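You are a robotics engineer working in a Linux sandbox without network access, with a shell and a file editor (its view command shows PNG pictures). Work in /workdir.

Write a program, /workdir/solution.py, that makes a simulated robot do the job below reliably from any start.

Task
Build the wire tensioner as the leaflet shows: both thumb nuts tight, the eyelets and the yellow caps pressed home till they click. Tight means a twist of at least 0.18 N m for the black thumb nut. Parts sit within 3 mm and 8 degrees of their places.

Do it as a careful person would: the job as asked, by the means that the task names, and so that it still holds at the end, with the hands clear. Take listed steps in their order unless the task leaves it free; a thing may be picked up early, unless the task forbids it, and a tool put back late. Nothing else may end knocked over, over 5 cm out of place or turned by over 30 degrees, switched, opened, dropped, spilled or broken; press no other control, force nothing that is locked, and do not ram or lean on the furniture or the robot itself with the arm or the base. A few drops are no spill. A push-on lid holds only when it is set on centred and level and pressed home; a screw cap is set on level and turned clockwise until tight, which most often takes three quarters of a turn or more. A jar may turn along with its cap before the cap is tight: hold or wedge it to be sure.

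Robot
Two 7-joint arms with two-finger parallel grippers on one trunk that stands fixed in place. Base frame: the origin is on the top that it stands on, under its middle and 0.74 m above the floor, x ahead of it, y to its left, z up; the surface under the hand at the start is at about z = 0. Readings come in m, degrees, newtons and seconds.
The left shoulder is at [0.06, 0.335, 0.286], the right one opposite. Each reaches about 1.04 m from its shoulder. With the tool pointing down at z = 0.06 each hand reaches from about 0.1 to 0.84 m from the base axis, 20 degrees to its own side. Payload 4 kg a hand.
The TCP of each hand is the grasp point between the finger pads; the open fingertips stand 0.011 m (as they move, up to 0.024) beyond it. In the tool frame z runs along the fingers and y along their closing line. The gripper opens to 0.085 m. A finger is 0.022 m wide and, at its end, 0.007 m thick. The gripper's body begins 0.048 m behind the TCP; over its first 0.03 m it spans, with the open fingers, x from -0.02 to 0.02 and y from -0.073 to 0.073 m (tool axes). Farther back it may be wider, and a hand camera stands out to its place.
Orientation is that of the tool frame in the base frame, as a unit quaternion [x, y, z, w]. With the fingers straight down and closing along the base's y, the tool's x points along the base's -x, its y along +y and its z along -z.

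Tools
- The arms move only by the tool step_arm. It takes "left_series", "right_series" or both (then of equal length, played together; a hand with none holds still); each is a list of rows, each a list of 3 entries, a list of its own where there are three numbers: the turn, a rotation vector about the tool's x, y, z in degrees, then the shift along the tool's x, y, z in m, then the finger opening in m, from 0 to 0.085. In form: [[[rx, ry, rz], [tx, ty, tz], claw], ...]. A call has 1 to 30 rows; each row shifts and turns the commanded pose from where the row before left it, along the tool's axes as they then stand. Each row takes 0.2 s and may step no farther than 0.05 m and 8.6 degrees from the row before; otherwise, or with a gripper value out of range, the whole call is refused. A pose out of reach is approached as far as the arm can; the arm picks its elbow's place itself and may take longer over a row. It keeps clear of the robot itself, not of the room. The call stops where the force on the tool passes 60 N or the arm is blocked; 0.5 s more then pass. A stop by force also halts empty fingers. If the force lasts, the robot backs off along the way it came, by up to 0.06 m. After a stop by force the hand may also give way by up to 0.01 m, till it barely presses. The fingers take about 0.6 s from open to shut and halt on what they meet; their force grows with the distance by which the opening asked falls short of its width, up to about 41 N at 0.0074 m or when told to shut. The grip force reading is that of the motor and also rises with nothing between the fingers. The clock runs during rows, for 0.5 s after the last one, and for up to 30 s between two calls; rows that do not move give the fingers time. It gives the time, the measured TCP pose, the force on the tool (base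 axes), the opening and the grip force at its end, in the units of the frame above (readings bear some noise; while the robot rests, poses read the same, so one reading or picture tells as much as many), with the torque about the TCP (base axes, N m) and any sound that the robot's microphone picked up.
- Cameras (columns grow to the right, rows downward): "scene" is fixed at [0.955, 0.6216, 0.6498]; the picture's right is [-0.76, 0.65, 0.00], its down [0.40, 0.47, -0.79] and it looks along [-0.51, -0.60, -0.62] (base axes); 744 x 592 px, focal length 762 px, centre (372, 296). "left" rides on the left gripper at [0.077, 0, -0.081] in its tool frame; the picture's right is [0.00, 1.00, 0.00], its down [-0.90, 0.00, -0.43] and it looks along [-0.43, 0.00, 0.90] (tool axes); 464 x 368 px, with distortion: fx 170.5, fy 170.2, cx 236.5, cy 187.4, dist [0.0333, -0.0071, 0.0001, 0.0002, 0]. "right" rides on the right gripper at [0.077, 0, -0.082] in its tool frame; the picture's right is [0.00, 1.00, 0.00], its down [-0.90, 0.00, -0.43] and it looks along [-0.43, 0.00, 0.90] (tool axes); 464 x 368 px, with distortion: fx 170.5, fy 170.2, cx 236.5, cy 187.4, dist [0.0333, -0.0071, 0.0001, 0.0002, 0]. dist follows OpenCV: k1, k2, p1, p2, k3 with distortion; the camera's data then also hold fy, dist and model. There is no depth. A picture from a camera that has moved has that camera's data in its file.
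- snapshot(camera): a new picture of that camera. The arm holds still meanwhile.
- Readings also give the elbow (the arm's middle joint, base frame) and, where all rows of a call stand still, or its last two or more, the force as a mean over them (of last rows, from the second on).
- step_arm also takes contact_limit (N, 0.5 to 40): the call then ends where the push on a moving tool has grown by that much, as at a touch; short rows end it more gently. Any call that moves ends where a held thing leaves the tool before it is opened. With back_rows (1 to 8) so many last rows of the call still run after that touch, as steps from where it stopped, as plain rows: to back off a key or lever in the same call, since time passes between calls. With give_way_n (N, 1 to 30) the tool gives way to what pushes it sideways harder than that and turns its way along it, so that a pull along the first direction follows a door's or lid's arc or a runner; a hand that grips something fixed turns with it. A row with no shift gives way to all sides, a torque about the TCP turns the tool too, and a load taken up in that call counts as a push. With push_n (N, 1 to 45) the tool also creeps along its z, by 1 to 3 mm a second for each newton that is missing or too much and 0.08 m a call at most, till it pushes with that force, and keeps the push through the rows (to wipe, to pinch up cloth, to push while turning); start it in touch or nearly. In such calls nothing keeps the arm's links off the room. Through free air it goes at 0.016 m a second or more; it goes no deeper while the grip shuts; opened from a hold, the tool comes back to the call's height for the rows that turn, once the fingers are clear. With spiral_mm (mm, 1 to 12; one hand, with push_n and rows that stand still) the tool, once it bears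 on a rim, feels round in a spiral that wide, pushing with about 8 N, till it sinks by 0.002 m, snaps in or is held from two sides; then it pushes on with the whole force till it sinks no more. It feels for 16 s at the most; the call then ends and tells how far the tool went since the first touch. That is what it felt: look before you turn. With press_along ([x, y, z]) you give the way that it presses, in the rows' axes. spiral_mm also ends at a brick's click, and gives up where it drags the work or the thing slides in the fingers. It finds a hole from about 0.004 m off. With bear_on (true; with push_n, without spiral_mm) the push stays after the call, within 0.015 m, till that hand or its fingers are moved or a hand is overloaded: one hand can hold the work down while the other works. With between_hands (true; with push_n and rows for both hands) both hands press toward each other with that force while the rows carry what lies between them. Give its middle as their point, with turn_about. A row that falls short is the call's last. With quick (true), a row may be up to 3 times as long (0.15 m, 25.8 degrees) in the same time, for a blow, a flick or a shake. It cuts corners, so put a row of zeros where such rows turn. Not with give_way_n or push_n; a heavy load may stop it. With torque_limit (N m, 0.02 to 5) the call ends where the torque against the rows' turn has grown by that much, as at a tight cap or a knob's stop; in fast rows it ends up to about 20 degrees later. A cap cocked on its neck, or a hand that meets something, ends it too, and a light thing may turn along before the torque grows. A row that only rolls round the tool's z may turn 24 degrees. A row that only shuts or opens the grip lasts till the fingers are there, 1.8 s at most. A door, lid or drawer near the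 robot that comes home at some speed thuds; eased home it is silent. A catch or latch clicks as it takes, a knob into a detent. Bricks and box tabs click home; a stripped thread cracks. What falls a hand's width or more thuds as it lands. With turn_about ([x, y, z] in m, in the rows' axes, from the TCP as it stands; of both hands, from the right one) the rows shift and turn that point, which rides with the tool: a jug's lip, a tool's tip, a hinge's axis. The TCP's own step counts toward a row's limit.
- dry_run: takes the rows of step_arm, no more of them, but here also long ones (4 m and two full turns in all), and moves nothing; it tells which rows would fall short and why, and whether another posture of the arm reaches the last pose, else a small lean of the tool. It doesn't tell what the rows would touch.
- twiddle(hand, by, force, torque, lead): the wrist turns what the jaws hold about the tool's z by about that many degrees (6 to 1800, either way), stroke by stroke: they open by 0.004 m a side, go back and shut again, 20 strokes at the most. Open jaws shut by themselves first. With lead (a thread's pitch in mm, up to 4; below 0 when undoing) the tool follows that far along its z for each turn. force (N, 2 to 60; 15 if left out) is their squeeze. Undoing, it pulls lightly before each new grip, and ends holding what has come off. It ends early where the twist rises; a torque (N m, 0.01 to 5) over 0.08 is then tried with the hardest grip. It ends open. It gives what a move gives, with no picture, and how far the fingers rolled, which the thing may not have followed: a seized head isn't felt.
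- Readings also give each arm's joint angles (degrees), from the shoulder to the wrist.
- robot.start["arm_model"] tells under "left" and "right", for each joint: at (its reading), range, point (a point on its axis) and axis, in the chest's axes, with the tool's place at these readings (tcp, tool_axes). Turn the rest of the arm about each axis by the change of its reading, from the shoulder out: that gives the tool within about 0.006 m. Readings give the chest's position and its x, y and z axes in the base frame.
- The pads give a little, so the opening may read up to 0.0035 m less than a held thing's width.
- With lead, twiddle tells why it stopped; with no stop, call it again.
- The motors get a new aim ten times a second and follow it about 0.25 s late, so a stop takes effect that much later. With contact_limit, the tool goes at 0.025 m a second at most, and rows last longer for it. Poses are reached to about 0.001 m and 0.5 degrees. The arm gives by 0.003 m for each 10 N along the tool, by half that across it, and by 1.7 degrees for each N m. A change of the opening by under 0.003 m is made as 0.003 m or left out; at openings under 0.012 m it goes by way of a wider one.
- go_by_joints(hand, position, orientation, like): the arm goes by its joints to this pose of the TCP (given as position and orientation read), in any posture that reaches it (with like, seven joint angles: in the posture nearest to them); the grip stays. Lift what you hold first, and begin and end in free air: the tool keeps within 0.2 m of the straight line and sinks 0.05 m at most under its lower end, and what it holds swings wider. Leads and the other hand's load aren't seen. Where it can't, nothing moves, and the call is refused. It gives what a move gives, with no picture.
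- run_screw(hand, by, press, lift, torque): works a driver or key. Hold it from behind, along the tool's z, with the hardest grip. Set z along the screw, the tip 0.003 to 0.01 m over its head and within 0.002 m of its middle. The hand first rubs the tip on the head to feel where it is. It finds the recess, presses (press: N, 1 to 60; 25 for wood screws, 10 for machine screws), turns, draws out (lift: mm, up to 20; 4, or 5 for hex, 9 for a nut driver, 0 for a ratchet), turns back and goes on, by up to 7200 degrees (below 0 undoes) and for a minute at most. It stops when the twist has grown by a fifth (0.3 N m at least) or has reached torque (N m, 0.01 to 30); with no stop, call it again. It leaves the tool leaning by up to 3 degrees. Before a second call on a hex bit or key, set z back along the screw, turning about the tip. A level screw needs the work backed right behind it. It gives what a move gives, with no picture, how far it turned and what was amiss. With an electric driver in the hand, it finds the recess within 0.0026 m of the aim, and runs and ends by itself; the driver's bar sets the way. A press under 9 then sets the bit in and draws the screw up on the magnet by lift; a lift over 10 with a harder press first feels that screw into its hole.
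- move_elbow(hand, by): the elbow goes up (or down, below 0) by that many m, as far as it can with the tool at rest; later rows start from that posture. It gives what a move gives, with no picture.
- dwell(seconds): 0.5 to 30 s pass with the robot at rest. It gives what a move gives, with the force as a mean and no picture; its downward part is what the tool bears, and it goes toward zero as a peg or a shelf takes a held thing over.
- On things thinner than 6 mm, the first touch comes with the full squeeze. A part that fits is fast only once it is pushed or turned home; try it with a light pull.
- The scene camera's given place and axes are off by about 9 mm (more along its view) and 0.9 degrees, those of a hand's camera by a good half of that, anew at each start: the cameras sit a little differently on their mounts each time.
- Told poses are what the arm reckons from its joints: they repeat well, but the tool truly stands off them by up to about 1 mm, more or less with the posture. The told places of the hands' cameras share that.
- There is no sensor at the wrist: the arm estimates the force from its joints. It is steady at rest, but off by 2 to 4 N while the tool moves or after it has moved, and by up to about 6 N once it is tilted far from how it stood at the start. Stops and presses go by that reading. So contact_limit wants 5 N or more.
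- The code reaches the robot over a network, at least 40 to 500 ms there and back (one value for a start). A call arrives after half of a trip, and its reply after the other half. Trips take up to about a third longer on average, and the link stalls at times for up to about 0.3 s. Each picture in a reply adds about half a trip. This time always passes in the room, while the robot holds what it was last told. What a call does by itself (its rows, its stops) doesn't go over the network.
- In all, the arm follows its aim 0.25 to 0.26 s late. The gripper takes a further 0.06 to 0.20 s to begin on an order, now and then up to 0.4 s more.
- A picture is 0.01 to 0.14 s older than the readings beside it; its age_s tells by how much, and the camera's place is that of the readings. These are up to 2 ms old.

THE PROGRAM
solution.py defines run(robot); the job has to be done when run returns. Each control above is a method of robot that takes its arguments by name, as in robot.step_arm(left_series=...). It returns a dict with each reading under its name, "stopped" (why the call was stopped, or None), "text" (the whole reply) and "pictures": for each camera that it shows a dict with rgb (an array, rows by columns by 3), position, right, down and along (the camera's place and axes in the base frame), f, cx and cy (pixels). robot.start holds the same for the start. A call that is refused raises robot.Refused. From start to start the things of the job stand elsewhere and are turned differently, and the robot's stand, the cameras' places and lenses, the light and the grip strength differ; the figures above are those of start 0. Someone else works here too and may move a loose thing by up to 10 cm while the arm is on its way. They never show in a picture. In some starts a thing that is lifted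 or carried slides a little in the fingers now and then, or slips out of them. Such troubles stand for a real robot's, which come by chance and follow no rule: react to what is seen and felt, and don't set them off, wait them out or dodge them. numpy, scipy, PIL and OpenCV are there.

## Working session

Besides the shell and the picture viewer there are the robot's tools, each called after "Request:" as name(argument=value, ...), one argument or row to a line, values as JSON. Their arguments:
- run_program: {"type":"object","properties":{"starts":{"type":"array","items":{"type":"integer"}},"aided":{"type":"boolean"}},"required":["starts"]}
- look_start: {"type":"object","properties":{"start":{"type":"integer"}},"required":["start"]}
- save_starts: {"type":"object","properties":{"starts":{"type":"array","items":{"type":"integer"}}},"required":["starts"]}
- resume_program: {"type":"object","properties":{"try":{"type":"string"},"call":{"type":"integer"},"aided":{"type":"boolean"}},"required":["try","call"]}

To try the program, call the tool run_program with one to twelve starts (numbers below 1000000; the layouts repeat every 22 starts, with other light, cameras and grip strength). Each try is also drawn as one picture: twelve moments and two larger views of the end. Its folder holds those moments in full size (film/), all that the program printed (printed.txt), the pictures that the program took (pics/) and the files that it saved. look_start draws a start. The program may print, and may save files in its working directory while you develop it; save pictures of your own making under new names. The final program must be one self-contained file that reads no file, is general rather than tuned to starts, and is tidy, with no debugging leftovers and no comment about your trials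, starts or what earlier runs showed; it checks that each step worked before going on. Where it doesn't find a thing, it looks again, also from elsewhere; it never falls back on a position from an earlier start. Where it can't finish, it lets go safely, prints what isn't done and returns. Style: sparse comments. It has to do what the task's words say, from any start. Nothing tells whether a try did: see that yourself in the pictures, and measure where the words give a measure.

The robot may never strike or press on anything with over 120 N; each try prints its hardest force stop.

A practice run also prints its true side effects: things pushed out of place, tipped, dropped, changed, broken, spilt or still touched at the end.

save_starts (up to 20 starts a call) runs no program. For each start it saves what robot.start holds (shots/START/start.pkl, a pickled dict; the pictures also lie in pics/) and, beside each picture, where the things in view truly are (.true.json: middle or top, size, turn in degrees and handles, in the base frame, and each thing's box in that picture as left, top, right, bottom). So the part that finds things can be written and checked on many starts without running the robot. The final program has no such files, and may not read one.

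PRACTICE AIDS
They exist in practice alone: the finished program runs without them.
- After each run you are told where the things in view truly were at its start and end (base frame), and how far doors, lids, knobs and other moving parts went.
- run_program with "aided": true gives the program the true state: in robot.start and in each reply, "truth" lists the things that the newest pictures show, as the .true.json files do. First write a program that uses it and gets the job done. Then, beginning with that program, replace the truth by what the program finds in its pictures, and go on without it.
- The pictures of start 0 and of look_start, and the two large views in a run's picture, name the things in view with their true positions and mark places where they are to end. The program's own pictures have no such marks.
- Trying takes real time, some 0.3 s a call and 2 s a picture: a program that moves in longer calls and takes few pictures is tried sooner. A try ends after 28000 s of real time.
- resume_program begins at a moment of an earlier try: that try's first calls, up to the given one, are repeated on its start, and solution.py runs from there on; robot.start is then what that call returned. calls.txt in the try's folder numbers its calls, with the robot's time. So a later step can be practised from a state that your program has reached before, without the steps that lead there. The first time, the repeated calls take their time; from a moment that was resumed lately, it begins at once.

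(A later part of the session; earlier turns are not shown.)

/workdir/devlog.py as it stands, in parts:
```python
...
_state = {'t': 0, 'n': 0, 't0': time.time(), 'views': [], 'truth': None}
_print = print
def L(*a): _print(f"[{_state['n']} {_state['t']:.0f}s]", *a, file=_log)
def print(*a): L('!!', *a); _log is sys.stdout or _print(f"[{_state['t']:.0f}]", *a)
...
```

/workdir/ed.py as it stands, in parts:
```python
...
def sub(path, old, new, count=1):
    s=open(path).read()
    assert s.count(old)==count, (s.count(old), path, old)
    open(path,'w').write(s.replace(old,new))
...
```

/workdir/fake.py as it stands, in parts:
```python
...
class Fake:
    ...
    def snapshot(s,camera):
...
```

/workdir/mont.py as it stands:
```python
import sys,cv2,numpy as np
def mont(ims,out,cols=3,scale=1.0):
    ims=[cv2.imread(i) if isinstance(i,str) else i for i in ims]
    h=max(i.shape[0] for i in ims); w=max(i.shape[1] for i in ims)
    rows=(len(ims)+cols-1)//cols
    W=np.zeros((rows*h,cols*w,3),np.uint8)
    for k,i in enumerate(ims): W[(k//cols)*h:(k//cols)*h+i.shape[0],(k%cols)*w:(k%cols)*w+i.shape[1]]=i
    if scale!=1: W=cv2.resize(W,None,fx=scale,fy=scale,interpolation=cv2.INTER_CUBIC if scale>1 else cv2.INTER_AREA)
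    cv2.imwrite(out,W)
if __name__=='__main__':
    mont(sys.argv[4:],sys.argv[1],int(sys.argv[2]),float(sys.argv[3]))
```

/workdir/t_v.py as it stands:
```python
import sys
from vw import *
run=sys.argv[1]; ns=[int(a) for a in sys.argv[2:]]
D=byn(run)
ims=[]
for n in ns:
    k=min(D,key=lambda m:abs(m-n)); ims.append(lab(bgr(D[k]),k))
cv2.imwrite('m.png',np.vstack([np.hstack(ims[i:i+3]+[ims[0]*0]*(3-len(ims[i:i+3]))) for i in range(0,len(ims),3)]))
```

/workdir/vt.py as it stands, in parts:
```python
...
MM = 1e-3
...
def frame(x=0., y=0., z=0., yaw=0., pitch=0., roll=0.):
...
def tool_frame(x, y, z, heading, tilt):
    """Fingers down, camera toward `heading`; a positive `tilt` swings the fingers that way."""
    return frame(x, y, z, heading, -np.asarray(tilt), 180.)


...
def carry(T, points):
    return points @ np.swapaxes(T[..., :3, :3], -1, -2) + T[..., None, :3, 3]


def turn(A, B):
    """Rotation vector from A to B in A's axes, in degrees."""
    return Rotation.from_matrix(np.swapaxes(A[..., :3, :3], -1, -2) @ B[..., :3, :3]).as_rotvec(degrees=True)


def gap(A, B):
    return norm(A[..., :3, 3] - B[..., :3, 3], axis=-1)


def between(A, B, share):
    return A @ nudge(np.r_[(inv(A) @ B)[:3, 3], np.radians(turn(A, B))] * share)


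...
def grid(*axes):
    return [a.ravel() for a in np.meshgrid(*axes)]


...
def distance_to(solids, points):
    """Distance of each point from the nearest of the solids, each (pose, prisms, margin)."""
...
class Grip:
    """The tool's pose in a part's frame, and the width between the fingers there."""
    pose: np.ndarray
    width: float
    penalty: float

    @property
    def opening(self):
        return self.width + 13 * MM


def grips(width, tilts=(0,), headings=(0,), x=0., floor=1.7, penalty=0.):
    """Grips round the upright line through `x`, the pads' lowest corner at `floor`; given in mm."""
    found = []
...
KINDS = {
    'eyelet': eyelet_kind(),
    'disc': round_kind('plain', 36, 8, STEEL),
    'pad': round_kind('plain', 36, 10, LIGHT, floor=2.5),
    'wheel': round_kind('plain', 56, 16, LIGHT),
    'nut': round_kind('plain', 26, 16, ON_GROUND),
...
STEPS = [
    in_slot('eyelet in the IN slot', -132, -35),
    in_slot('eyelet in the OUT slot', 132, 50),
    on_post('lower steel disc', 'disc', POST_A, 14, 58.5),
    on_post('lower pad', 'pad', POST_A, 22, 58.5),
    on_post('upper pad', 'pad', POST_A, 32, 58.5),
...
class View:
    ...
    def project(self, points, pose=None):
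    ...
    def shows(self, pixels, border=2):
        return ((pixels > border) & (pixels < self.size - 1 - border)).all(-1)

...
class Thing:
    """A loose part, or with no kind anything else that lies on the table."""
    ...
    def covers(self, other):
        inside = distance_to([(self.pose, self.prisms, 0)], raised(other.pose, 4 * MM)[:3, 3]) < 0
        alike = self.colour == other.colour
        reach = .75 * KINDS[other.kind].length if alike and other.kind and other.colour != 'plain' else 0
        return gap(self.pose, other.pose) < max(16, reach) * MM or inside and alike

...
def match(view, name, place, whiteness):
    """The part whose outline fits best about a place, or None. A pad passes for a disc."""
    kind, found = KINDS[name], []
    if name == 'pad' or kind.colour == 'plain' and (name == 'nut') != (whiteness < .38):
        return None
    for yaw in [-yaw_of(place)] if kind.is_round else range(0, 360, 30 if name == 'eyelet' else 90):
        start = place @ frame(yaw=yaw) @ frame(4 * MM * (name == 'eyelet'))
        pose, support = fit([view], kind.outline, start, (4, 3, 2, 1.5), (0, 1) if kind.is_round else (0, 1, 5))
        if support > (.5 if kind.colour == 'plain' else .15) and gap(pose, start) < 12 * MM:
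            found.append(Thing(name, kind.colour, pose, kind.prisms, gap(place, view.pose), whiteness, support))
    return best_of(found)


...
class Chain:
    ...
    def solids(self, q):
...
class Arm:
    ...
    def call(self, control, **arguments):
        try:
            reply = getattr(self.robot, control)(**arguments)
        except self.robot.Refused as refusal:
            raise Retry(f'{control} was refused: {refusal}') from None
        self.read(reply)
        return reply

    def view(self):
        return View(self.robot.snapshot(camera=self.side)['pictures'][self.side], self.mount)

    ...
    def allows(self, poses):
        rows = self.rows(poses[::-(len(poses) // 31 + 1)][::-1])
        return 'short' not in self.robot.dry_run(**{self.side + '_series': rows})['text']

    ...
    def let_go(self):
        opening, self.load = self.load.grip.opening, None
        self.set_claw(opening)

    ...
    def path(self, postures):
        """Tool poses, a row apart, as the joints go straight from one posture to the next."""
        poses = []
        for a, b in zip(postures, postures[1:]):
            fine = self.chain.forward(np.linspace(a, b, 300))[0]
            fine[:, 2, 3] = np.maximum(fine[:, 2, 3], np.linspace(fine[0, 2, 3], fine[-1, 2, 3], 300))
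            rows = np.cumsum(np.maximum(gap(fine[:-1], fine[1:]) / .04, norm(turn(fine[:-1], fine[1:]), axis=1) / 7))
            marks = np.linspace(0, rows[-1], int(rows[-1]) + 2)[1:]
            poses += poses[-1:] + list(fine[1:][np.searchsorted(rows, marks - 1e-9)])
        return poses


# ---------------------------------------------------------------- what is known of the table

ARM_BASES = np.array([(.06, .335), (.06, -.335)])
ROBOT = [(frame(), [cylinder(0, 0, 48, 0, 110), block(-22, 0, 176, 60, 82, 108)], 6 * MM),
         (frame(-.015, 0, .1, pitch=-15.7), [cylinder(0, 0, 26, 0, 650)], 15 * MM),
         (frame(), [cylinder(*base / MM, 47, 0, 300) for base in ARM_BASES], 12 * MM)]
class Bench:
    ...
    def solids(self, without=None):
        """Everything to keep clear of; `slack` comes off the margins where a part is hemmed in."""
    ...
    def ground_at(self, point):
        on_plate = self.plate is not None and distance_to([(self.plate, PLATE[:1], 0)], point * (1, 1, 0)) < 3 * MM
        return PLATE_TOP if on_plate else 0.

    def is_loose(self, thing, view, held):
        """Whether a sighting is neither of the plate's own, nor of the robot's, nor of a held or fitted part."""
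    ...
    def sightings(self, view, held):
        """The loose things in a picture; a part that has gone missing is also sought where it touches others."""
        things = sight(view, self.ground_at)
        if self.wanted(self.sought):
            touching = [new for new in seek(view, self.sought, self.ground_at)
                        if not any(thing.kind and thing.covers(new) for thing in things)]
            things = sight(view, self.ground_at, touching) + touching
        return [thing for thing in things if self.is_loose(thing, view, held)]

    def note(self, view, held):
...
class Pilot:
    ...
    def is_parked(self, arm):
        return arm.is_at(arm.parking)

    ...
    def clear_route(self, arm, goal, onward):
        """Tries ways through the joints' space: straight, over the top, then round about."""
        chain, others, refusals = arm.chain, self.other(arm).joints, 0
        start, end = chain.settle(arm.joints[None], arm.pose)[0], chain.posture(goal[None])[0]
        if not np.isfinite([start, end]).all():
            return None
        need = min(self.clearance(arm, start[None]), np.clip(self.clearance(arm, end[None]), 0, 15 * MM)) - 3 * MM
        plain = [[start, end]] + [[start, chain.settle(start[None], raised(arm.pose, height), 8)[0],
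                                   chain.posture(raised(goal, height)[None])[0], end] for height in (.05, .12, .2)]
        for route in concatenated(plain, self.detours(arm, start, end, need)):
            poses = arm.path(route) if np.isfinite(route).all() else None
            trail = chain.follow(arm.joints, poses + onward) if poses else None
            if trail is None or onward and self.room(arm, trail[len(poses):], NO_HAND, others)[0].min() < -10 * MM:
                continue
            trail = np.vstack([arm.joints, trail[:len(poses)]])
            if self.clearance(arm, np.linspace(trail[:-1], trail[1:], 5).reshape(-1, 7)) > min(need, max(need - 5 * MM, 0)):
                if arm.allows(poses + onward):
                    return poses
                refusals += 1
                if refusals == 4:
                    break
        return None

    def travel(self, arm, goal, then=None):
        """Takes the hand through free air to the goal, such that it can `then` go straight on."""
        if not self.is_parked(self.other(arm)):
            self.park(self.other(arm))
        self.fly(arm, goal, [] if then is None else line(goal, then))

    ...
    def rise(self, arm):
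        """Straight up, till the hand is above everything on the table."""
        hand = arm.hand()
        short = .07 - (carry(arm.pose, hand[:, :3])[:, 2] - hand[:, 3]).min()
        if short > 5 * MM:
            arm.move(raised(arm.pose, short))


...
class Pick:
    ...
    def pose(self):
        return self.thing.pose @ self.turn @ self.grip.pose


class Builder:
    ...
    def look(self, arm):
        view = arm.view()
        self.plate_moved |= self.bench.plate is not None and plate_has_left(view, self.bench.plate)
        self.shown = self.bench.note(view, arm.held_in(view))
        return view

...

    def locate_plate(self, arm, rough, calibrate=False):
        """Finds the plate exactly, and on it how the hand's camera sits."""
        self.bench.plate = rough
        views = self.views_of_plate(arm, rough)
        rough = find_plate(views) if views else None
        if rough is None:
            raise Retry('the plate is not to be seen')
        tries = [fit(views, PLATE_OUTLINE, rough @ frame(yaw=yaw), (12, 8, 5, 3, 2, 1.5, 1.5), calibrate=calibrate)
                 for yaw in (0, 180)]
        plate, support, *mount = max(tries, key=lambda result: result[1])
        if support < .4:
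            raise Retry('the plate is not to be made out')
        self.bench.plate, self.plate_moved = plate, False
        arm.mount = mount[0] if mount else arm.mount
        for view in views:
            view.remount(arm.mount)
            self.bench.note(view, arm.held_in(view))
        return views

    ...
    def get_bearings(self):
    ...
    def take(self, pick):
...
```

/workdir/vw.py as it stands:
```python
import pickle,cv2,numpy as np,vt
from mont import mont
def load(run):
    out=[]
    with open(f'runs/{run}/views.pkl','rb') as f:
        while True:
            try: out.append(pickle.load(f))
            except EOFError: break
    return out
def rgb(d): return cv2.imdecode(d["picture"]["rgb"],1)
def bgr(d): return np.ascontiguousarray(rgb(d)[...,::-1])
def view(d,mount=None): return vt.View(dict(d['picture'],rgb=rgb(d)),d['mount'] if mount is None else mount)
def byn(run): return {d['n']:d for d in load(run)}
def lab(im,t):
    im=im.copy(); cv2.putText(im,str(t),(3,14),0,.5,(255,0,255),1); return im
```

View /workdir/m.png

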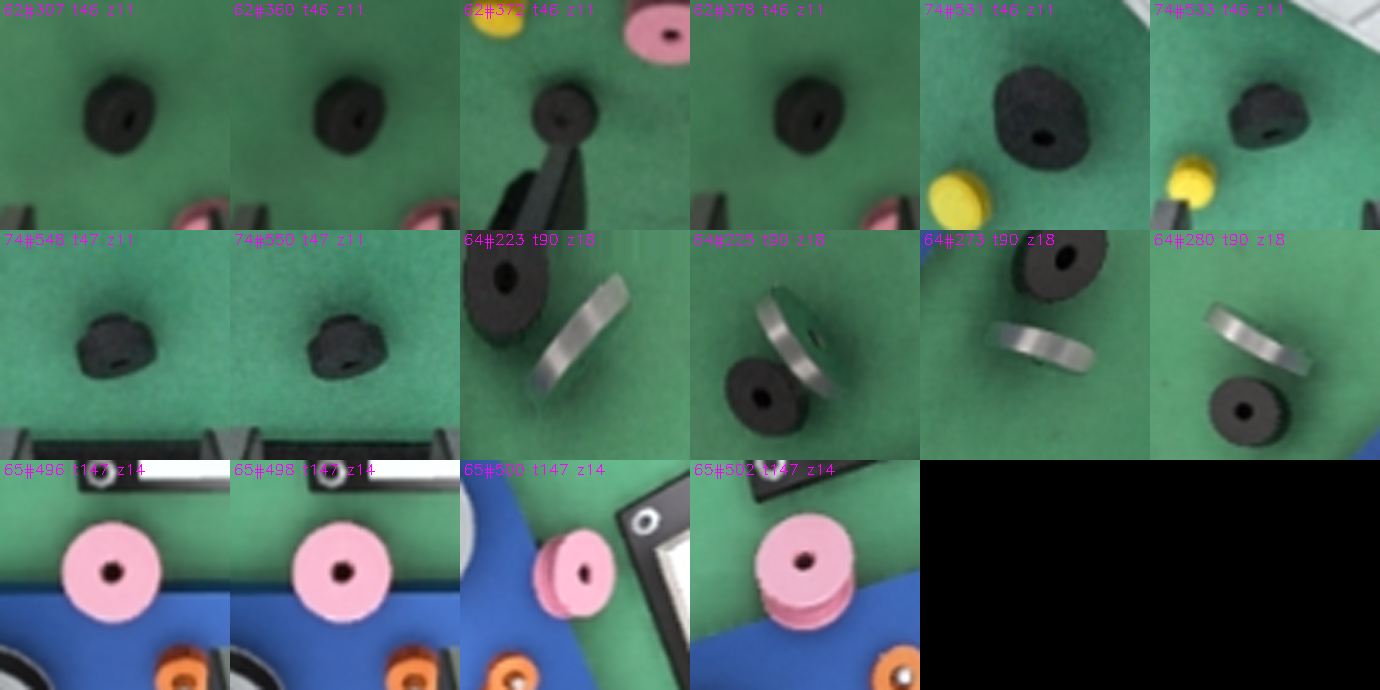

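```bash
cd /workdir && cat > p1.py <<'EOF'
from ed import *
# brightness classes overlap
sub(V,"""    if name == 'pad' or kind.colour == 'plain' and (name == 'nut') != (whiteness < .38):
        return None
""","""    if name == 'pad' or kind.colour == 'plain' and (whiteness > .42 if name == 'nut' else whiteness < .28):
        return None
""")
# pale patches of a known part are no things
sub(B,"""        return [thing for thing in things if self.is_loose(thing, view, held)]
""","""        things = [thing for thing in things if thing.kind or not any(part.kind and part.covers(thing) for part in things)]
        return [thing for thing in things if self.is_loose(thing, view, held)]
""")
# paced rows
sub(A,"""        return poses

""","""        return poses

    def paced(self, poses, postures):
        \"\"\"More rows wherever a joint would have to hurry, for the robot would swing the elbow out instead.\"\"\"
        counts = np.ceil(np.degrees(abs(np.diff(postures, axis=0))).max(1) / 8.5).astype(int).clip(1)
        return [between(a, b, k / n) for a, b, n in zip([self.aim, *poses], poses, counts) for k in range(1, n + 1)]

""")
sub(J,"""                if arm.allows(poses + onward):
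                    return poses
""","""                if arm.allows(poses + onward):
                    return arm.paced(poses, trail)
""")
sub(J,"""    def locate_plate(self, arm, rough, calibrate=False):
""","""    def views_round(self, thing):
        \"\"\"Close, slanting pictures of a thing from three sides.\"\"\"
        middle, options, views = thing.middle, [], []
        bearing, heading, tilt, away = grid(np.arange(0, 360, 30), np.arange(0, 360, 30), [0, 20], [.17, .22])
        sides = frame(yaw=bearing, pitch=38)[:, :3, 2]
        hidden = distance_to(self.bench.solids(thing), middle + sides * np.linspace(.03, .15, 13)[:, None, None]).min(0) < 12 * MM
        for arm in self.arms:
            poses = frame(*(middle + away[:, None] * sides).T) @ tool_frame(0, 0, 0, heading, tilt) @ frame(*-arm.camera[:3, 3])
            pixels = arm.first_view.project(middle[None], poses @ arm.camera)[:, 0]
            effort = self.pilot.effort(arm, poses[None], arm.claw) + 20 * away + 3 * hidden + self.pilot.is_parked(arm)
            effort[~arm.first_view.shows(pixels, 60) | (pixels[:, 1] > 180)] = np.inf
            options.append((np.sort(effort)[:60].clip(0, 20).sum(), arm, poses, effort))
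        _, arm, poses, effort = min(options, key=lambda option: option[0])
        for _ in range(5):
            best = np.argmin(effort + norm(turn(arm.pose, poses), axis=1) / 90)
            if len(views) == 3 or np.isinf(effort[best]):
                break
            effort += 8 * np.maximum(np.cos(np.radians(bearing - bearing[best])) + .2, 0)
            with suppress(Retry):
                self.pilot.travel(arm, poses[best])
                views.append(self.look(arm))
        return views

    def locate_plate(self, arm, rough, calibrate=False):
""")
sub(V,"""    @property
    def is_raised(self):
""","""    @property
    def middle(self):
        return carry(self.pose, np.array([[0, 0, self.prisms[0][6] / 2]]))[0]

    @property
    def is_raised(self):
""")
EOF
python p1.py && ./build.sh && cat > x5.py <<'EOF'

# ---- experiment: drop parts and take pictures of how they lie
def _parts(kind): return [t for t in _state['truth'] or () if t['name'].split()[-1] == kind.replace('lever', 'arm')]
def run(robot):
    b = Builder(robot); bench, pilot = b.bench, b.pilot
    rng = np.random.default_rng(int(abs(b.arms[0].chain.zero).sum() * 1e4))
    b.get_bearings(); samples = []; done = []
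    for kind in ['cap', 'nut', 'lever', 'eyelet', 'cap', 'pulley', 'nut', 'disc', 'cap', 'eyelet', 'pad', 'wheel', 'pulley']:
        step = [s for s in STEPS if s.kind == kind][0]
        try:
            for arm in b.arms:
                if arm.load: arm.let_go()
                pilot.rise(arm)
            bench.slack = 0
            picks = [p for p in b.picks(step) if all(norm(p.thing.pose[:2, 3] - d[:2]) > .03 for d in done)]
            if not picks: continue
            pick = min(picks, key=lambda p: p.effort); b.take(pick); arm = pick.arm
            n = 80
            xy = carry(bench.plate, np.c_[rng.uniform(-.2, .2, n), rng.uniform(-.13, .13, n), np.zeros(n)])
            poses = tool_frame(xy[:, 0], xy[:, 1], rng.uniform(.1, .13, n), rng.uniform(0, 360, n), rng.choice([0, 25, 50, 50]))
            ok = np.flatnonzero(pilot.effort(arm, poses[None], .05) < 2.5)
            pilot.travel(arm, poses[ok[0]])
            _state['truth'] = robot.snapshot(camera='scene')['truth']; before = _parts(kind); at = arm.pose[:3, 3]
            arm.let_go(); arm.call('dwell', seconds=3)
            b.look(arm); seen = _parts(kind)
            _state['truth'] = robot.snapshot(camera='scene')['truth']
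            new = [t for t in seen + _parts(kind) if all(norm(np.subtract(t['centre'], o['centre'])) > .01 for o in before)]
            if not new: print('not seen', kind); continue
            t = min(new, key=lambda t: norm(t['centre'] - at)); done.append(np.array(t['centre']))
            thing = Thing(None, KINDS[kind].colour, frame(*t['centre'][:2], bench.ground_at(np.array(t['centre']))), KINDS[kind].prisms, .1, 1.)
            bench.things = [x for x in bench.things if gap(x.pose, thing.pose) > .02] + [thing]
            n0 = _state['n']; views = b.views_round(thing)
            t = min(_parts(kind) or [t], key=lambda o: norm(np.subtract(t['centre'], o['centre'])))
            L('SAMPLE', kind, t)
            samples.append(dict(kind=kind, truth=t, first=n0, last=_state['n'], plate=bench.plate))
            pickle.dump(samples, open('samples.pkl', 'wb'))
        except (Retry, IndexError) as e: print(kind, e)
    _print(' '.join(f"{s['kind']}:{s['truth']['tilt']}" for s in samples))
EOF
cat vt.py devlog.py x5.py > solution.py && python -c "import solution" && python - <<'EOF'
from vw import *
for d in load('031_start79'):
    if d['n'] in (315,319,322): print([t for t in d['truth'] if 'arm' in t['name']])
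EOF
python t_v.py 031_start79 315 319 322; sed -n '/def snapshot/,/def /p;/^if __name__/,$p' fake.py | cut -c1-220
```

```text
[{'name': 'orange dancer arm', 'centre': [0.403, -0.065, 0.025], 'size': [0.103, 0.02, 0.032], 'yaw': 157.0, 'tilt': 5, 'foot_top_z': [0.005, 0.045]}]
[{'name': 'orange dancer arm', 'centre': [0.403, -0.065, 0.025], 'size': [0.103, 0.02, 0.032], 'yaw': 157.0, 'tilt': 5, 'foot_top_z': [0.005, 0.045]}]
[{'name': 'orange dancer arm', 'centre': [0.403, -0.065, 0.025], 'size': [0.103, 0.02, 0.032], 'yaw': 157.0, 'tilt': 5, 'foot_top_z': [0.005, 0.045]}]
    def snapshot(s,camera):
        s.pics+=1; s.t+=.4; p=dict(s.start['pictures'][camera]); v=View(p); H,W=v.image.shape[:2]; S=2 if camera!='scene' else 1
        if camera!='scene':
            told=s.tool(camera)@s.cam[camera]; p.update(position=told[:3,3],right=told[:3,0],down=told[:3,1],along=told[:3,2]); v.pose=told@nudge(s.err[camera])
        if camera not in s.rays:
            u,w=np.meshgrid((np.arange(W*S)+.5)/S-.5,(np.arange(H*S)+.5)/S-.5); K=np.array([[v.focal[0],0,v.centre[0]],[0,v.focal[1],v.centre[1]],[0,0,1]])
            f=cv2.undistortPoints(np.stack([u,w],-1).reshape(-1,1,2),K,v.lens).reshape(H*S,W*S,2); s.rays[camera]=np.dstack([f,np.ones((H*S,W*S))]).astype(np.float32)
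        R=s.rays[camera]; dz=R@v.pose[2,:3].astype(np.float32)
        depth=np.where(dz<-1e-3,-v.pose[2,3]/np.minimum(dz,-1e-3),1e3).astype(np.float32); im=np.empty((H*S,W*S,3),np.float32); im[:]=(60,145,100)
        for P,pr,c in s.scenery():
            x,y,a,b,r,z0,z1=pr; n=2 if max(a,b,z1-z0)<.04 else 7
            pts=carry(P,np.c_[tuple(vt.grid(np.linspace(x-a-r,x+a+r,n),np.linspace(y-b-r,y+b+r,n),np.linspace(z0,z1,n)))]); px=v.project(pts); ok=px[:,0]>-9e3
            if not ok.any(): continue
            lo,hi=((px.min(0)-4)*S).astype(int).clip(0),((px.max(0)+4)*S).astype(int).clip(0)
            if not ok.all():
                if not v.shows(px,-60).any(): continue
                lo,hi=(0,0),(W*S,H*S)
            sl=np.s_[lo[1]:hi[1],lo[0]:hi[0]]; M=(inv(P)@v.pose).astype(np.float32)
            if not depth[sl].size: continue
            t,top=cast(M[:3,3].astype(float),R[sl]@M[:3,:3].T,pr); hit=t<depth[sl]; depth[sl][hit]=t[hit]; im[sl][hit]=np.where(top[hit,None],1,.8)*c
        im=cv2.GaussianBlur(cv2.resize(im,(W,H),interpolation=cv2.INTER_AREA),(0,0),.5)+s.rng.normal(0,2,(H,W,3)); p['rgb']=im.clip(0,255).astype(np.uint8); s.last=p['rgb']
        return s.reply(pictures={camera:p})
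    def seat(s,st): return s.plate@(vt.LEVER_SEAT@st.seat if st.on_lever else st.seat)
if __name__=='__main__':
    import os
    trouble=float(os.environ.get('TROUBLE',0))
    if os.environ.get('LOG'): exec(open('devlog.py').read().replace("open('log.txt','w',buffering=1)","sys.stdout"),vt.__dict__)
    for n in map(int,sys.argv[1:]):
        t0=time.time(); F=Fake(n,trouble); print('== start',n,flush=True)
        vt.run(F)
        print('   RESULT',n,'ok' if all(o.step and (o.home or not o.step.rest) for o in F.objs) else 'FAILED','t',round(F.t),'calls',F.calls,'pics',F.pics,'cpu',round(time.time()-t0),[min((b for b in F.bad if b[1:3]==k),
```

View /workdir/m.png

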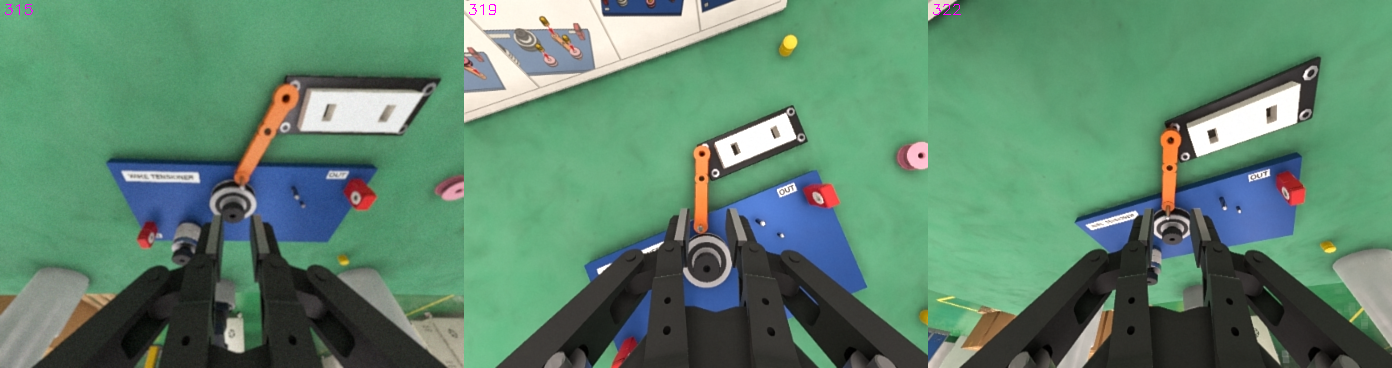

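Request:
run_program(
  starts=[0,1,2,3,4,5,6,7,8,9],
  aided=true,
)

```text
start 0: the program ran to its end; ended at 388 s after 260 calls; force stops 0; side effects: none; picture: runs/036_start0/film.png
truly, at the start (base frame, m): tensioner plate middle [0.466, 0.102, 0.029], turned -9.0 degrees; steel pressure disc middle [0.683, 0.038, 0.004], turned 153.0 degrees; white wiper pad middle [0.495, -0.097, 0.005], turned -147.0 degrees; white wiper pad middle [0.772, 0.128, 0.005], turned 168.0 degrees; steel pressure disc middle [0.594, -0.065, 0.004], turned 114.0 degrees; tension wheel middle [0.798, -0.007, 0.008], turned -75.0 degrees; orange dancer arm middle [0.193, 0.242, 0.016], turned 140.0 degrees; pink guide pulley middle [0.247, 0.002, 0.006], turned -42.0 degrees; pink guide pulley middle [0.192, 0.124, 0.006], turned 137.0 degrees; black thumb nut middle [0.614, 0.283, 0.008], turned -116.0 degrees; black thumb nut middle [0.526, -0.035, 0.008], turned -145.0 degrees; yellow retaining cap middle [0.145, 0.169, 0.007], turned -5.0 degrees; yellow retaining cap middle [0.25, 0.113, 0.007], turned 28.0 degrees; yellow retaining cap middle [0.279, -0.148, 0.007], turned -19.0 degrees; red wire eyelet middle [0.074, -0.056, 0.007], turned 48.0 degrees; red wire eyelet middle [0.155, -0.018, 0.007], turned 91.0 degrees
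truly, at the end (base frame, m): 
[117] not seen nut
[147] not seen lever
[172] not seen eyelet
[192] not seen cap
[196] pulley the pulley needs another grip
[224] not seen nut
[250] not seen disc
[274] not seen cap
[305] not seen eyelet
[348] not seen pad
[387] pulley the pulley needs another grip
cap:90 wheel:90

start 1: the program ran to its end; ended at 386 s after 278 calls; force stops 0; side effects: none; picture: runs/036_start1/film.png
truly, at the start (base frame, m): tensioner plate middle [0.295, 0.1, 0.029], turned -90.0 degrees; steel pressure disc middle [0.435, 0.176, 0.004], turned -158.0 degrees; white wiper pad middle [0.121, 0.131, 0.005], turned 15.0 degrees; white wiper pad middle [0.489, 0.397, 0.005], turned -39.0 degrees; steel pressure disc middle [0.091, 0.203, 0.004], turned 168.0 degrees; tension wheel middle [0.217, 0.344, 0.008], turned -173.0 degrees; orange dancer arm middle [0.231, -0.269, 0.016], turned 177.0 degrees; pink guide pulley middle [0.444, -0.285, 0.006], turned -130.0 degrees; pink guide pulley middle [0.465, -0.145, 0.006], turned 60.0 degrees; black thumb nut middle [0.327, 0.299, 0.008], turned -24.0 degrees; black thumb nut middle [0.403, 0.316, 0.008], turned 42.0 degrees; yellow retaining cap middle [0.276, -0.116, 0.007], turned 60.0 degrees; yellow retaining cap middle [0.495, 0.092, 0.007], turned -30.0 degrees; yellow retaining cap middle [0.112, 0.054, 0.007], turned -131.0 degrees; red wire eyelet middle [0.45, 0.195, 0.012], turned 45.0 degrees; red wire eyelet middle [0.426, -0.214, 0.007], turned 58.0 degrees
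truly, at the end (base frame, m): tensioner plate middle [0.295, 0.1, 0.029], turned -90.0 degrees; steel pressure disc middle [0.435, 0.176, 0.004], turned -158.0 degrees; white wiper pad middle [0.266, 0.236, 0.017], turned -15.0 degrees; steel pressure disc middle [0.09, 0.203, 0.004], turned 168.0 degrees; tension wheel middle [0.271, 0.124, 0.027], turned -55.0 degrees; orange dancer arm middle [0.332, -0.067, 0.016], turned 176.0 degrees; pink guide pulley middle [0.305, 0.221, 0.018], turned -106.0 degrees; black thumb nut middle [0.116, 0.195, 0.009], turned -70.0 degrees; black thumb nut middle [0.387, 0.249, 0.008], turned 27.0 degrees; yellow retaining cap middle [0.276, -0.116, 0.007], turned 60.0 degrees; yellow retaining cap middle [0.389, 0.168, 0.007], turned -33.0 degrees; yellow retaining cap middle [0.239, 0.065, 0.019], turned -112.0 degrees; red wire eyelet middle [0.45, 0.195, 0.012], turned 45.0 degrees; red wire eyelet middle [0.24, 0.136, 0.019], turned 18.0 degrees; leaflet middle [0.635, 0.179, 0.133], turned -91.0 degrees
[66] cap the fingers missed the cap
[266] not seen pulley
[285] not seen nut
[291] disc the disc is not where it was
[313] not seen cap
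[336] not seen pad
[358] not seen wheel
nut:8 lever:0 eyelet:90 cap:180 pulley:180

start 2: the program ran to its end; ended at 391 s after 323 calls; force stops 0; side effects: none; picture: runs/036_start2/film.png
truly, at the start (base frame, m): tensioner plate middle [0.55, -0.055, 0.029], turned 0.0 degrees; steel pressure disc middle [0.362, -0.029, 0.004], turned 167.0 degrees; white wiper pad middle [0.333, -0.107, 0.005], turned -15.0 degrees; white wiper pad middle [0.478, -0.179, 0.005], turned -100.0 degrees; steel pressure disc middle [0.475, -0.291, 0.004], turned -44.0 degrees; tension wheel middle [0.49, 0.145, 0.008], turned -153.0 degrees; orange dancer arm middle [0.735, 0.139, 0.016], turned 96.0 degrees; pink guide pulley middle [0.632, 0.173, 0.006], turned -111.0 degrees; pink guide pulley middle [0.831, 0.04, 0.006], turned -118.0 degrees; black thumb nut middle [0.314, 0.029, 0.008], turned 7.0 degrees; black thumb nut middle [0.259, 0.019, 0.008], turned 64.0 degrees; yellow retaining cap middle [0.601, -0.199, 0.007], turned 5.0 degrees; yellow retaining cap middle [0.534, 0.074, 0.007], turned 60.0 degrees; yellow retaining cap middle [0.756, -0.213, 0.007], turned 156.0 degrees; red wire eyelet middle [0.69, -0.19, 0.007], turned -171.0 degrees; red wire eyelet middle [0.786, -0.07, 0.007], turned -25.0 degrees
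truly, at the end (base frame, m): tensioner plate middle [0.55, -0.055, 0.029], turned 0.0 degrees; steel pressure disc middle [0.645, -0.002, 0.016], turned 157.0 degrees; white wiper pad middle [0.333, -0.107, 0.005], turned -15.0 degrees; white wiper pad middle [0.478, -0.179, 0.005], turned -100.0 degrees; steel pressure disc middle [0.475, -0.291, 0.004], turned -44.0 degrees; tension wheel middle [0.637, -0.04, 0.027], turned -68.0 degrees; orange dancer arm middle [0.735, 0.139, 0.016], turned 96.0 degrees; pink guide pulley middle [0.578, -0.218, 0.016], turned 111.0 degrees; pink guide pulley middle [0.831, 0.039, 0.006], turned -118.0 degrees; black thumb nut middle [0.518, -0.047, 0.02], turned -41.0 degrees; black thumb nut middle [0.815, 0.064, 0.013], turned -63.0 degrees; yellow retaining cap middle [0.869, -0.103, 0.008], turned -56.0 degrees; yellow retaining cap middle [0.526, -0.142, 0.008], turned -67.0 degrees; yellow retaining cap middle [0.674, 0.018, 0.02], turned -1.0 degrees; red wire eyelet middle [0.421, -0.18, 0.007], turned -152.0 degrees; red wire eyelet middle [0.64, -0.207, 0.007], turned -95.0 degrees
[122] lever the lever needs another grip
cap:90 nut:180 eyelet:90 cap:90 pulley:90 nut:90 disc:0 cap:82 eyelet:90 wheel:15

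start 3: the program ran to its end; ended at 441 s after 324 calls; force stops 0; side effects: none; picture: runs/036_start3/film.png
truly, at the start (base frame, m): tensioner plate middle [0.295, 0.0, 0.029], turned -90.0 degrees; steel pressure disc middle [0.319, 0.24, 0.004], turned -68.0 degrees; white wiper pad middle [0.404, 0.215, 0.005], turned -62.0 degrees; white wiper pad middle [0.491, -0.019, 0.005], turned -174.0 degrees; steel pressure disc middle [0.256, 0.255, 0.004], turned 64.0 degrees; tension wheel middle [0.463, 0.14, 0.008], turned -2.0 degrees; orange dancer arm middle [0.18, -0.301, 0.016], turned 99.0 degrees; pink guide pulley middle [0.419, -0.011, 0.006], turned -104.0 degrees; pink guide pulley middle [0.345, -0.321, 0.006], turned -124.0 degrees; black thumb nut middle [0.139, -0.004, 0.008], turned -46.0 degrees; black thumb nut middle [0.157, 0.1, 0.008], turned 95.0 degrees; yellow retaining cap middle [0.368, -0.246, 0.007], turned -169.0 degrees; yellow retaining cap middle [0.396, -0.128, 0.007], turned -68.0 degrees; yellow retaining cap middle [0.269, -0.301, 0.007], turned -122.0 degrees; red wire eyelet middle [0.42, 0.062, 0.007], turned 99.0 degrees; red wire eyelet middle [0.519, -0.241, 0.007], turned 160.0 degrees
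truly, at the end (base frame, m): tensioner plate middle [0.295, 0.0, 0.029], turned -90.0 degrees; steel pressure disc middle [0.197, 0.212, 0.004], turned 108.0 degrees; white wiper pad middle [0.433, 0.28, 0.005], turned -65.0 degrees; white wiper pad middle [0.341, -0.196, 0.011], turned 114.0 degrees; steel pressure disc middle [0.256, 0.255, 0.004], turned 64.0 degrees; tension wheel middle [0.463, 0.141, 0.008], turned -2.0 degrees; orange dancer arm middle [0.42, 0.101, 0.009], turned 142.0 degrees; pink guide pulley middle [0.419, -0.011, 0.006], turned -104.0 degrees; pink guide pulley middle [0.329, -0.168, 0.006], turned 110.0 degrees; black thumb nut middle [0.234, 0.079, 0.02], turned 25.0 degrees; black thumb nut middle [0.169, 0.104, 0.008], turned 150.0 degrees; yellow retaining cap middle [0.401, 0.08, 0.008], turned -58.0 degrees; yellow retaining cap middle [0.396, -0.128, 0.007], turned -68.0 degrees; yellow retaining cap middle [0.254, -0.304, 0.007], turned -46.0 degrees; red wire eyelet middle [0.441, 0.038, 0.007], turned -162.0 degrees; red wire eyelet middle [0.245, 0.036, 0.019], turned 169.0 degrees
[219] cap no clear way for the left arm
[349] cap the cap needs another grip
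[436] wheel the wheel is not where it was
[440] pulley the pulley needs another grip
cap:90 nut:0 lever:90 eyelet:90 pulley:0 nut:0 disc:0 eyelet:90 pad:23

start 4: the program ran to its end; ended at 562 s after 391 calls; force stops 0; side effects: none; picture: runs/036_start4/film.png
truly, at the start (base frame, m): tensioner plate middle [0.295, 0.0, 0.029], turned -90.0 degrees; steel pressure disc middle [0.418, 0.365, 0.004], turned -22.0 degrees; white wiper pad middle [0.163, 0.308, 0.005], turned 61.0 degrees; white wiper pad middle [0.26, 0.324, 0.005], turned 103.0 degrees; steel pressure disc middle [0.189, 0.206, 0.004], turned -160.0 degrees; tension wheel middle [0.513, 0.15, 0.008], turned 14.0 degrees; orange dancer arm middle [0.11, 0.028, 0.016], turned -121.0 degrees; pink guide pulley middle [0.121, -0.157, 0.006], turned 2.0 degrees; pink guide pulley middle [0.465, 0.012, 0.006], turned -53.0 degrees; black thumb nut middle [0.166, 0.145, 0.008], turned -29.0 degrees; black thumb nut middle [0.366, -0.218, 0.008], turned -117.0 degrees; yellow retaining cap middle [0.281, -0.306, 0.007], turned -97.0 degrees; yellow retaining cap middle [0.401, -0.268, 0.007], turned -138.0 degrees; red wire eyelet middle [0.178, 0.078, 0.007], turned 102.0 degrees; red wire eyelet middle [0.437, -0.191, 0.007], turned 174.0 degrees; leaflet middle [0.68, -0.116, 0.133], turned -96.0 degrees
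truly, at the end (base frame, m): tensioner plate middle [0.295, 0.0, 0.029], turned -90.0 degrees; steel pressure disc middle [0.418, 0.365, 0.004], turned -22.0 degrees; white wiper pad middle [0.163, 0.308, 0.005], turned 61.0 degrees; white wiper pad middle [0.378, -0.049, 0.013], turned -124.0 degrees; tension wheel middle [0.318, -0.049, 0.04], turned -86.0 degrees; orange dancer arm middle [0.199, -0.024, 0.016], turned 100.0 degrees; pink guide pulley middle [0.256, -0.109, 0.018], turned 36.0 degrees; pink guide pulley middle [0.28, -0.088, 0.018], turned -16.0 degrees; black thumb nut middle [0.505, -0.219, 0.008], turned 178.0 degrees; black thumb nut middle [0.366, -0.218, 0.008], turned -117.0 degrees; yellow retaining cap middle [0.388, -0.197, 0.008], turned 178.0 degrees; yellow retaining cap middle [0.395, -0.154, 0.007], turned -169.0 degrees; red wire eyelet middle [0.403, -0.02, 0.009], turned -90.0 degrees; red wire eyelet middle [0.189, -0.112, 0.011], turned 44.0 degrees
cap:90 nut:180 lever:19 eyelet:90 cap:0 pulley:90 disc:0 cap:85 eyelet:90 pad:150 wheel:90 pulley:0

start 5: the program ran to its end; ended at 468 s after 322 calls; force stops 0; side effects: none; picture: runs/036_start5/film.png
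truly, at the start (base frame, m): tensioner plate middle [0.295, -0.1, 0.029], turned -90.0 degrees; steel pressure disc middle [0.425, 0.05, 0.004], turned 163.0 degrees; white wiper pad middle [0.275, 0.296, 0.005], turned 77.0 degrees; white wiper pad middle [0.109, 0.083, 0.005], turned -76.0 degrees; steel pressure disc middle [0.515, -0.133, 0.004], turned 145.0 degrees; tension wheel middle [0.345, 0.149, 0.008], turned -141.0 degrees; orange dancer arm middle [0.193, -0.337, 0.016], turned -107.0 degrees; pink guide pulley middle [0.428, -0.037, 0.006], turned 173.0 degrees; pink guide pulley middle [0.407, -0.297, 0.006], turned -35.0 degrees; black thumb nut middle [0.172, -0.036, 0.008], turned 17.0 degrees; black thumb nut middle [0.441, 0.181, 0.008], turned -163.0 degrees; yellow retaining cap middle [0.493, -0.357, 0.007], turned -21.0 degrees; yellow retaining cap middle [0.136, -0.153, 0.007], turned 81.0 degrees; yellow retaining cap middle [0.521, -0.228, 0.007], turned -27.0 degrees; red wire eyelet middle [0.513, 0.006, 0.007], turned 15.0 degrees; red wire eyelet middle [0.157, -0.112, 0.007], turned -1.0 degrees
truly, at the end (base frame, m): 
[166] lever the lever slipped out of the fingers
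[302] not seen nut
[322] not seen disc
[351] not seen cap
[379] not seen eyelet
[413] not seen pad
[440] not seen wheel
[467] not seen pulley
cap:90 nut:140 eyelet:90 cap:180 pulley:180

start 6: the program ran to its end; ended at 377 s after 268 calls; force stops 0; side effects: none; picture: runs/036_start6/film.png
truly, at the start (base frame, m): tensioner plate middle [0.3, -0.022, 0.029], turned -102.0 degrees; steel pressure disc middle [0.353, 0.288, 0.004], turned 14.0 degrees; white wiper pad middle [0.155, 0.131, 0.005], turned -37.0 degrees; white wiper pad middle [0.291, 0.347, 0.005], turned 97.0 degrees; steel pressure disc middle [0.478, 0.233, 0.004], turned -176.0 degrees; tension wheel middle [0.401, 0.37, 0.008], turned -169.0 degrees; orange dancer arm middle [0.208, -0.289, 0.016], turned -156.0 degrees; pink guide pulley middle [0.148, -0.043, 0.006], turned 102.0 degrees; pink guide pulley middle [0.463, -0.147, 0.006], turned 170.0 degrees; black thumb nut middle [0.529, 0.22, 0.008], turned 90.0 degrees; black thumb nut middle [0.282, 0.254, 0.008], turned 96.0 degrees; yellow retaining cap middle [0.497, 0.019, 0.007], turned -119.0 degrees; yellow retaining cap middle [0.529, -0.019, 0.007], turned -32.0 degrees; yellow retaining cap middle [0.347, -0.314, 0.007], turned -81.0 degrees; red wire eyelet middle [0.464, -0.229, 0.007], turned -56.0 degrees; red wire eyelet middle [0.505, -0.091, 0.007], turned 20.0 degrees
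truly, at the end (base frame, m): 
[78] cap the fingers missed the cap
[109] not seen nut
[139] not seen lever
[156] not seen eyelet
[175] not seen cap
[198] not seen pulley
[228] not seen nut
[248] not seen disc
[277] not seen cap
[293] not seen eyelet
[325] not seen pad
[346] not seen wheel
[377] not seen pulley

start 7: the program ran to its end; ended at 474 s after 345 calls; force stops 0; side effects: wt nut on the floor; wt eyelet on the floor; picture: runs/036_start7/film.png
truly, at the start (base frame, m): tensioner plate middle [0.445, 0.216, 0.029], turned -45.0 degrees; steel pressure disc middle [0.565, -0.029, 0.004], turned 16.0 degrees; white wiper pad middle [0.721, 0.115, 0.005], turned 51.0 degrees; white wiper pad middle [0.725, -0.02, 0.005], turned 63.0 degrees; steel pressure disc middle [0.799, 0.205, 0.004], turned 28.0 degrees; tension wheel middle [0.266, -0.155, 0.008], turned 72.0 degrees; orange dancer arm middle [0.161, 0.032, 0.016], turned -65.0 degrees; pink guide pulley middle [0.428, -0.003, 0.006], turned 134.0 degrees; pink guide pulley middle [0.17, -0.077, 0.006], turned -30.0 degrees; black thumb nut middle [0.651, 0.045, 0.008], turned 32.0 degrees; black thumb nut middle [0.556, -0.118, 0.008], turned 116.0 degrees; yellow retaining cap middle [0.091, 0.005, 0.007], turned 21.0 degrees; yellow retaining cap middle [0.22, -0.009, 0.007], turned -145.0 degrees; yellow retaining cap middle [0.404, -0.133, 0.007], turned 50.0 degrees; red wire eyelet middle [0.494, -0.117, 0.007], turned -4.0 degrees; red wire eyelet middle [0.505, -0.061, 0.007], turned 17.0 degrees
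truly, at the end (base frame, m): tensioner plate middle [0.445, 0.216, 0.029], turned -45.0 degrees; steel pressure disc middle [0.557, 0.132, 0.016], turned -10.0 degrees; white wiper pad middle [0.721, 0.115, 0.005], turned 51.0 degrees; white wiper pad middle [0.725, -0.02, 0.005], turned 63.0 degrees; steel pressure disc middle [0.799, 0.205, 0.004], turned 28.0 degrees; tension wheel middle [0.471, 0.175, 0.02], turned 44.0 degrees; orange dancer arm middle [0.161, 0.032, 0.016], turned -65.0 degrees; pink guide pulley middle [0.401, 0.378, 0.014], turned 176.0 degrees; pink guide pulley middle [0.312, 0.32, 0.006], turned 45.0 degrees; black thumb nut middle [0.541, 0.176, 0.02], turned -163.0 degrees; yellow retaining cap middle [0.549, 0.015, 0.007], turned 19.0 degrees; yellow retaining cap middle [0.493, 0.146, 0.019], turned 132.0 degrees; yellow retaining cap middle [0.484, 0.09, 0.02], turned 88.0 degrees; red wire eyelet middle [0.0, 0.913, -0.733], turned -54.0 degrees; red wire eyelet middle [0.242, 0.211, 0.007], turned 175.0 degrees
[239] not seen pulley
[263] not seen nut
cap:90 nut:180 eyelet:90 cap:180 disc:0 cap:0 eyelet:90 wheel:0 pulley:0

start 8: the program ran to its end; ended at 510 s after 312 calls; force stops 0; side effects: none; picture: runs/036_start8/film.png
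truly, at the start (base frame, m): tensioner plate middle [0.245, 0.15, 0.029], turned -90.0 degrees; steel pressure disc middle [0.036, 0.234, 0.004], turned 176.0 degrees; white wiper pad middle [0.169, 0.376, 0.005], turned -160.0 degrees; white wiper pad middle [0.301, 0.425, 0.005], turned 149.0 degrees; steel pressure disc middle [0.372, 0.184, 0.004], turned -166.0 degrees; tension wheel middle [0.381, 0.453, 0.008], turned 48.0 degrees; orange dancer arm middle [0.288, -0.104, 0.016], turned 123.0 degrees; pink guide pulley middle [0.279, -0.241, 0.006], turned 148.0 degrees; pink guide pulley middle [0.058, -0.085, 0.006], turned -3.0 degrees; black thumb nut middle [0.493, 0.167, 0.008], turned -84.0 degrees; black thumb nut middle [0.423, -0.056, 0.008], turned -34.0 degrees; yellow retaining cap middle [0.462, 0.114, 0.007], turned 18.0 degrees; yellow retaining cap middle [0.434, 0.176, 0.007], turned -16.0 degrees; yellow retaining cap middle [0.345, 0.136, 0.007], turned -69.0 degrees; red wire eyelet middle [0.079, 0.125, 0.007], turned -114.0 degrees; red wire eyelet middle [0.16, -0.071, 0.007], turned -120.0 degrees
truly, at the end (base frame, m): 
[358] nut no clear way for the right arm
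[388] not seen disc
[393] cap the cap needs another grip
[418] not seen eyelet
[443] not seen pad
[479] not seen wheel
[509] not seen pulley
cap:0 nut:0 lever:0 eyelet:90 cap:0 pulley:180

start 9: the program ran to its end; ended at 555 s after 349 calls; force stops 0; side effects: none; picture: runs/036_start9/film.png
truly, at the start (base frame, m): tensioner plate middle [0.245, 0.1, 0.029], turned -90.0 degrees; steel pressure disc middle [0.178, 0.305, 0.004], turned -104.0 degrees; white wiper pad middle [0.465, 0.16, 0.005], turned -174.0 degrees; white wiper pad middle [0.21, 0.459, 0.005], turned -97.0 degrees; steel pressure disc middle [0.242, 0.335, 0.004], turned 67.0 degrees; tension wheel middle [0.341, 0.336, 0.008], turned -179.0 degrees; orange dancer arm middle [0.107, 0.102, 0.016], turned -105.0 degrees; pink guide pulley middle [0.377, -0.212, 0.006], turned -123.0 degrees; pink guide pulley middle [0.386, 0.086, 0.006], turned -141.0 degrees; black thumb nut middle [0.476, 0.328, 0.008], turned -161.0 degrees; black thumb nut middle [0.477, 0.043, 0.008], turned 159.0 degrees; yellow retaining cap middle [0.405, 0.2, 0.007], turned 146.0 degrees; yellow retaining cap middle [0.25, -0.159, 0.007], turned -49.0 degrees; red wire eyelet middle [0.1, 0.005, 0.007], turned 110.0 degrees; red wire eyelet middle [0.177, -0.11, 0.007], turned -103.0 degrees; leaflet middle [0.637, 0.133, 0.133], turned -95.0 degrees
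truly, at the end (base frame, m): tensioner plate middle [0.245, 0.1, 0.029], turned -90.0 degrees; steel pressure disc middle [0.178, 0.305, 0.004], turned -104.0 degrees; white wiper pad middle [0.288, -0.068, 0.005], turned 17.0 degrees; white wiper pad middle [0.21, 0.459, 0.005], turned -97.0 degrees; steel pressure disc middle [0.1, 0.14, 0.004], turned 31.0 degrees; tension wheel middle [0.335, 0.022, 0.028], turned -85.0 degrees; orange dancer arm middle [0.347, 0.208, 0.024], turned -9.0 degrees; pink guide pulley middle [0.269, 0.092, 0.028], turned -99.0 degrees; pink guide pulley middle [0.429, 0.119, 0.006], turned -143.0 degrees; black thumb nut middle [0.132, -0.043, 0.011], turned -150.0 degrees; black thumb nut middle [0.197, 0.052, 0.02], turned 32.0 degrees; yellow retaining cap middle [0.305, -0.002, 0.019], turned 157.0 degrees; yellow retaining cap middle [0.223, -0.004, 0.02], turned -53.0 degrees; yellow retaining cap middle [0.357, -0.069, 0.009], turned 6.0 degrees; red wire eyelet middle [0.1, 0.004, 0.007], turned 109.0 degrees; red wire eyelet middle [0.472, 0.132, 0.007], turned -12.0 degrees
cap:0 nut:0 lever:9 eyelet:90 cap:85 pulley:90 nut:46 disc:180 cap:158 pad:0 wheel:90
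```

```bash
cd /workdir && cat > smp.py <<'EOF'
import glob,os
from vw import *
from vt import *
def samples(pattern='runs/036_start*'):
    cache='smp_cache.pkl'
    if os.path.exists(cache): return pickle.load(open(cache,'rb'))
    out=[]
    for run in sorted(glob.glob(pattern)):
        if not os.path.exists(run+'/samples.pkl'): continue
        D=load(os.path.basename(run))
        for s in pickle.load(open(run+'/samples.pkl','rb')):
            s['views']=[d for d in D if s['first']<d['n']<=s['last']]; s['run']=run[14:]
            if s['views']: out.append(s)
    pickle.dump(out,open(cache,'wb')); return out
def crop(d,c,r,size=150):
    v=view(d); px=v.project(np.array(c)[None])[0]; s=int(r*170/norm(c-v.eye)*1.15)
    return cv2.resize(cv2.getRectSubPix(bgr(d),(2*s,2*s),tuple(px)),(size,size),interpolation=cv2.INTER_CUBIC)
if __name__=='__main__':
    import sys
    S=samples(); ims=[]
    for i,s in enumerate(S):
        if s['kind'] in sys.argv[1:]:
            t=s['truth']; c=np.array(t['centre'])
            row=[crop(d,c,max(t['size'])*.6+.006,125) for d in s['views']]; row+=[row[0]*0]*(3-len(row))
            ims.append(lab(np.hstack(row),f"{i} s{s['run']} t{t['tilt']} z{c[2]*1e3:.0f}"))
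    print(len(S),len(ims)); mont(ims,'m.png',4)
EOF
python smp.py cap nut
```

```text
69 30
```

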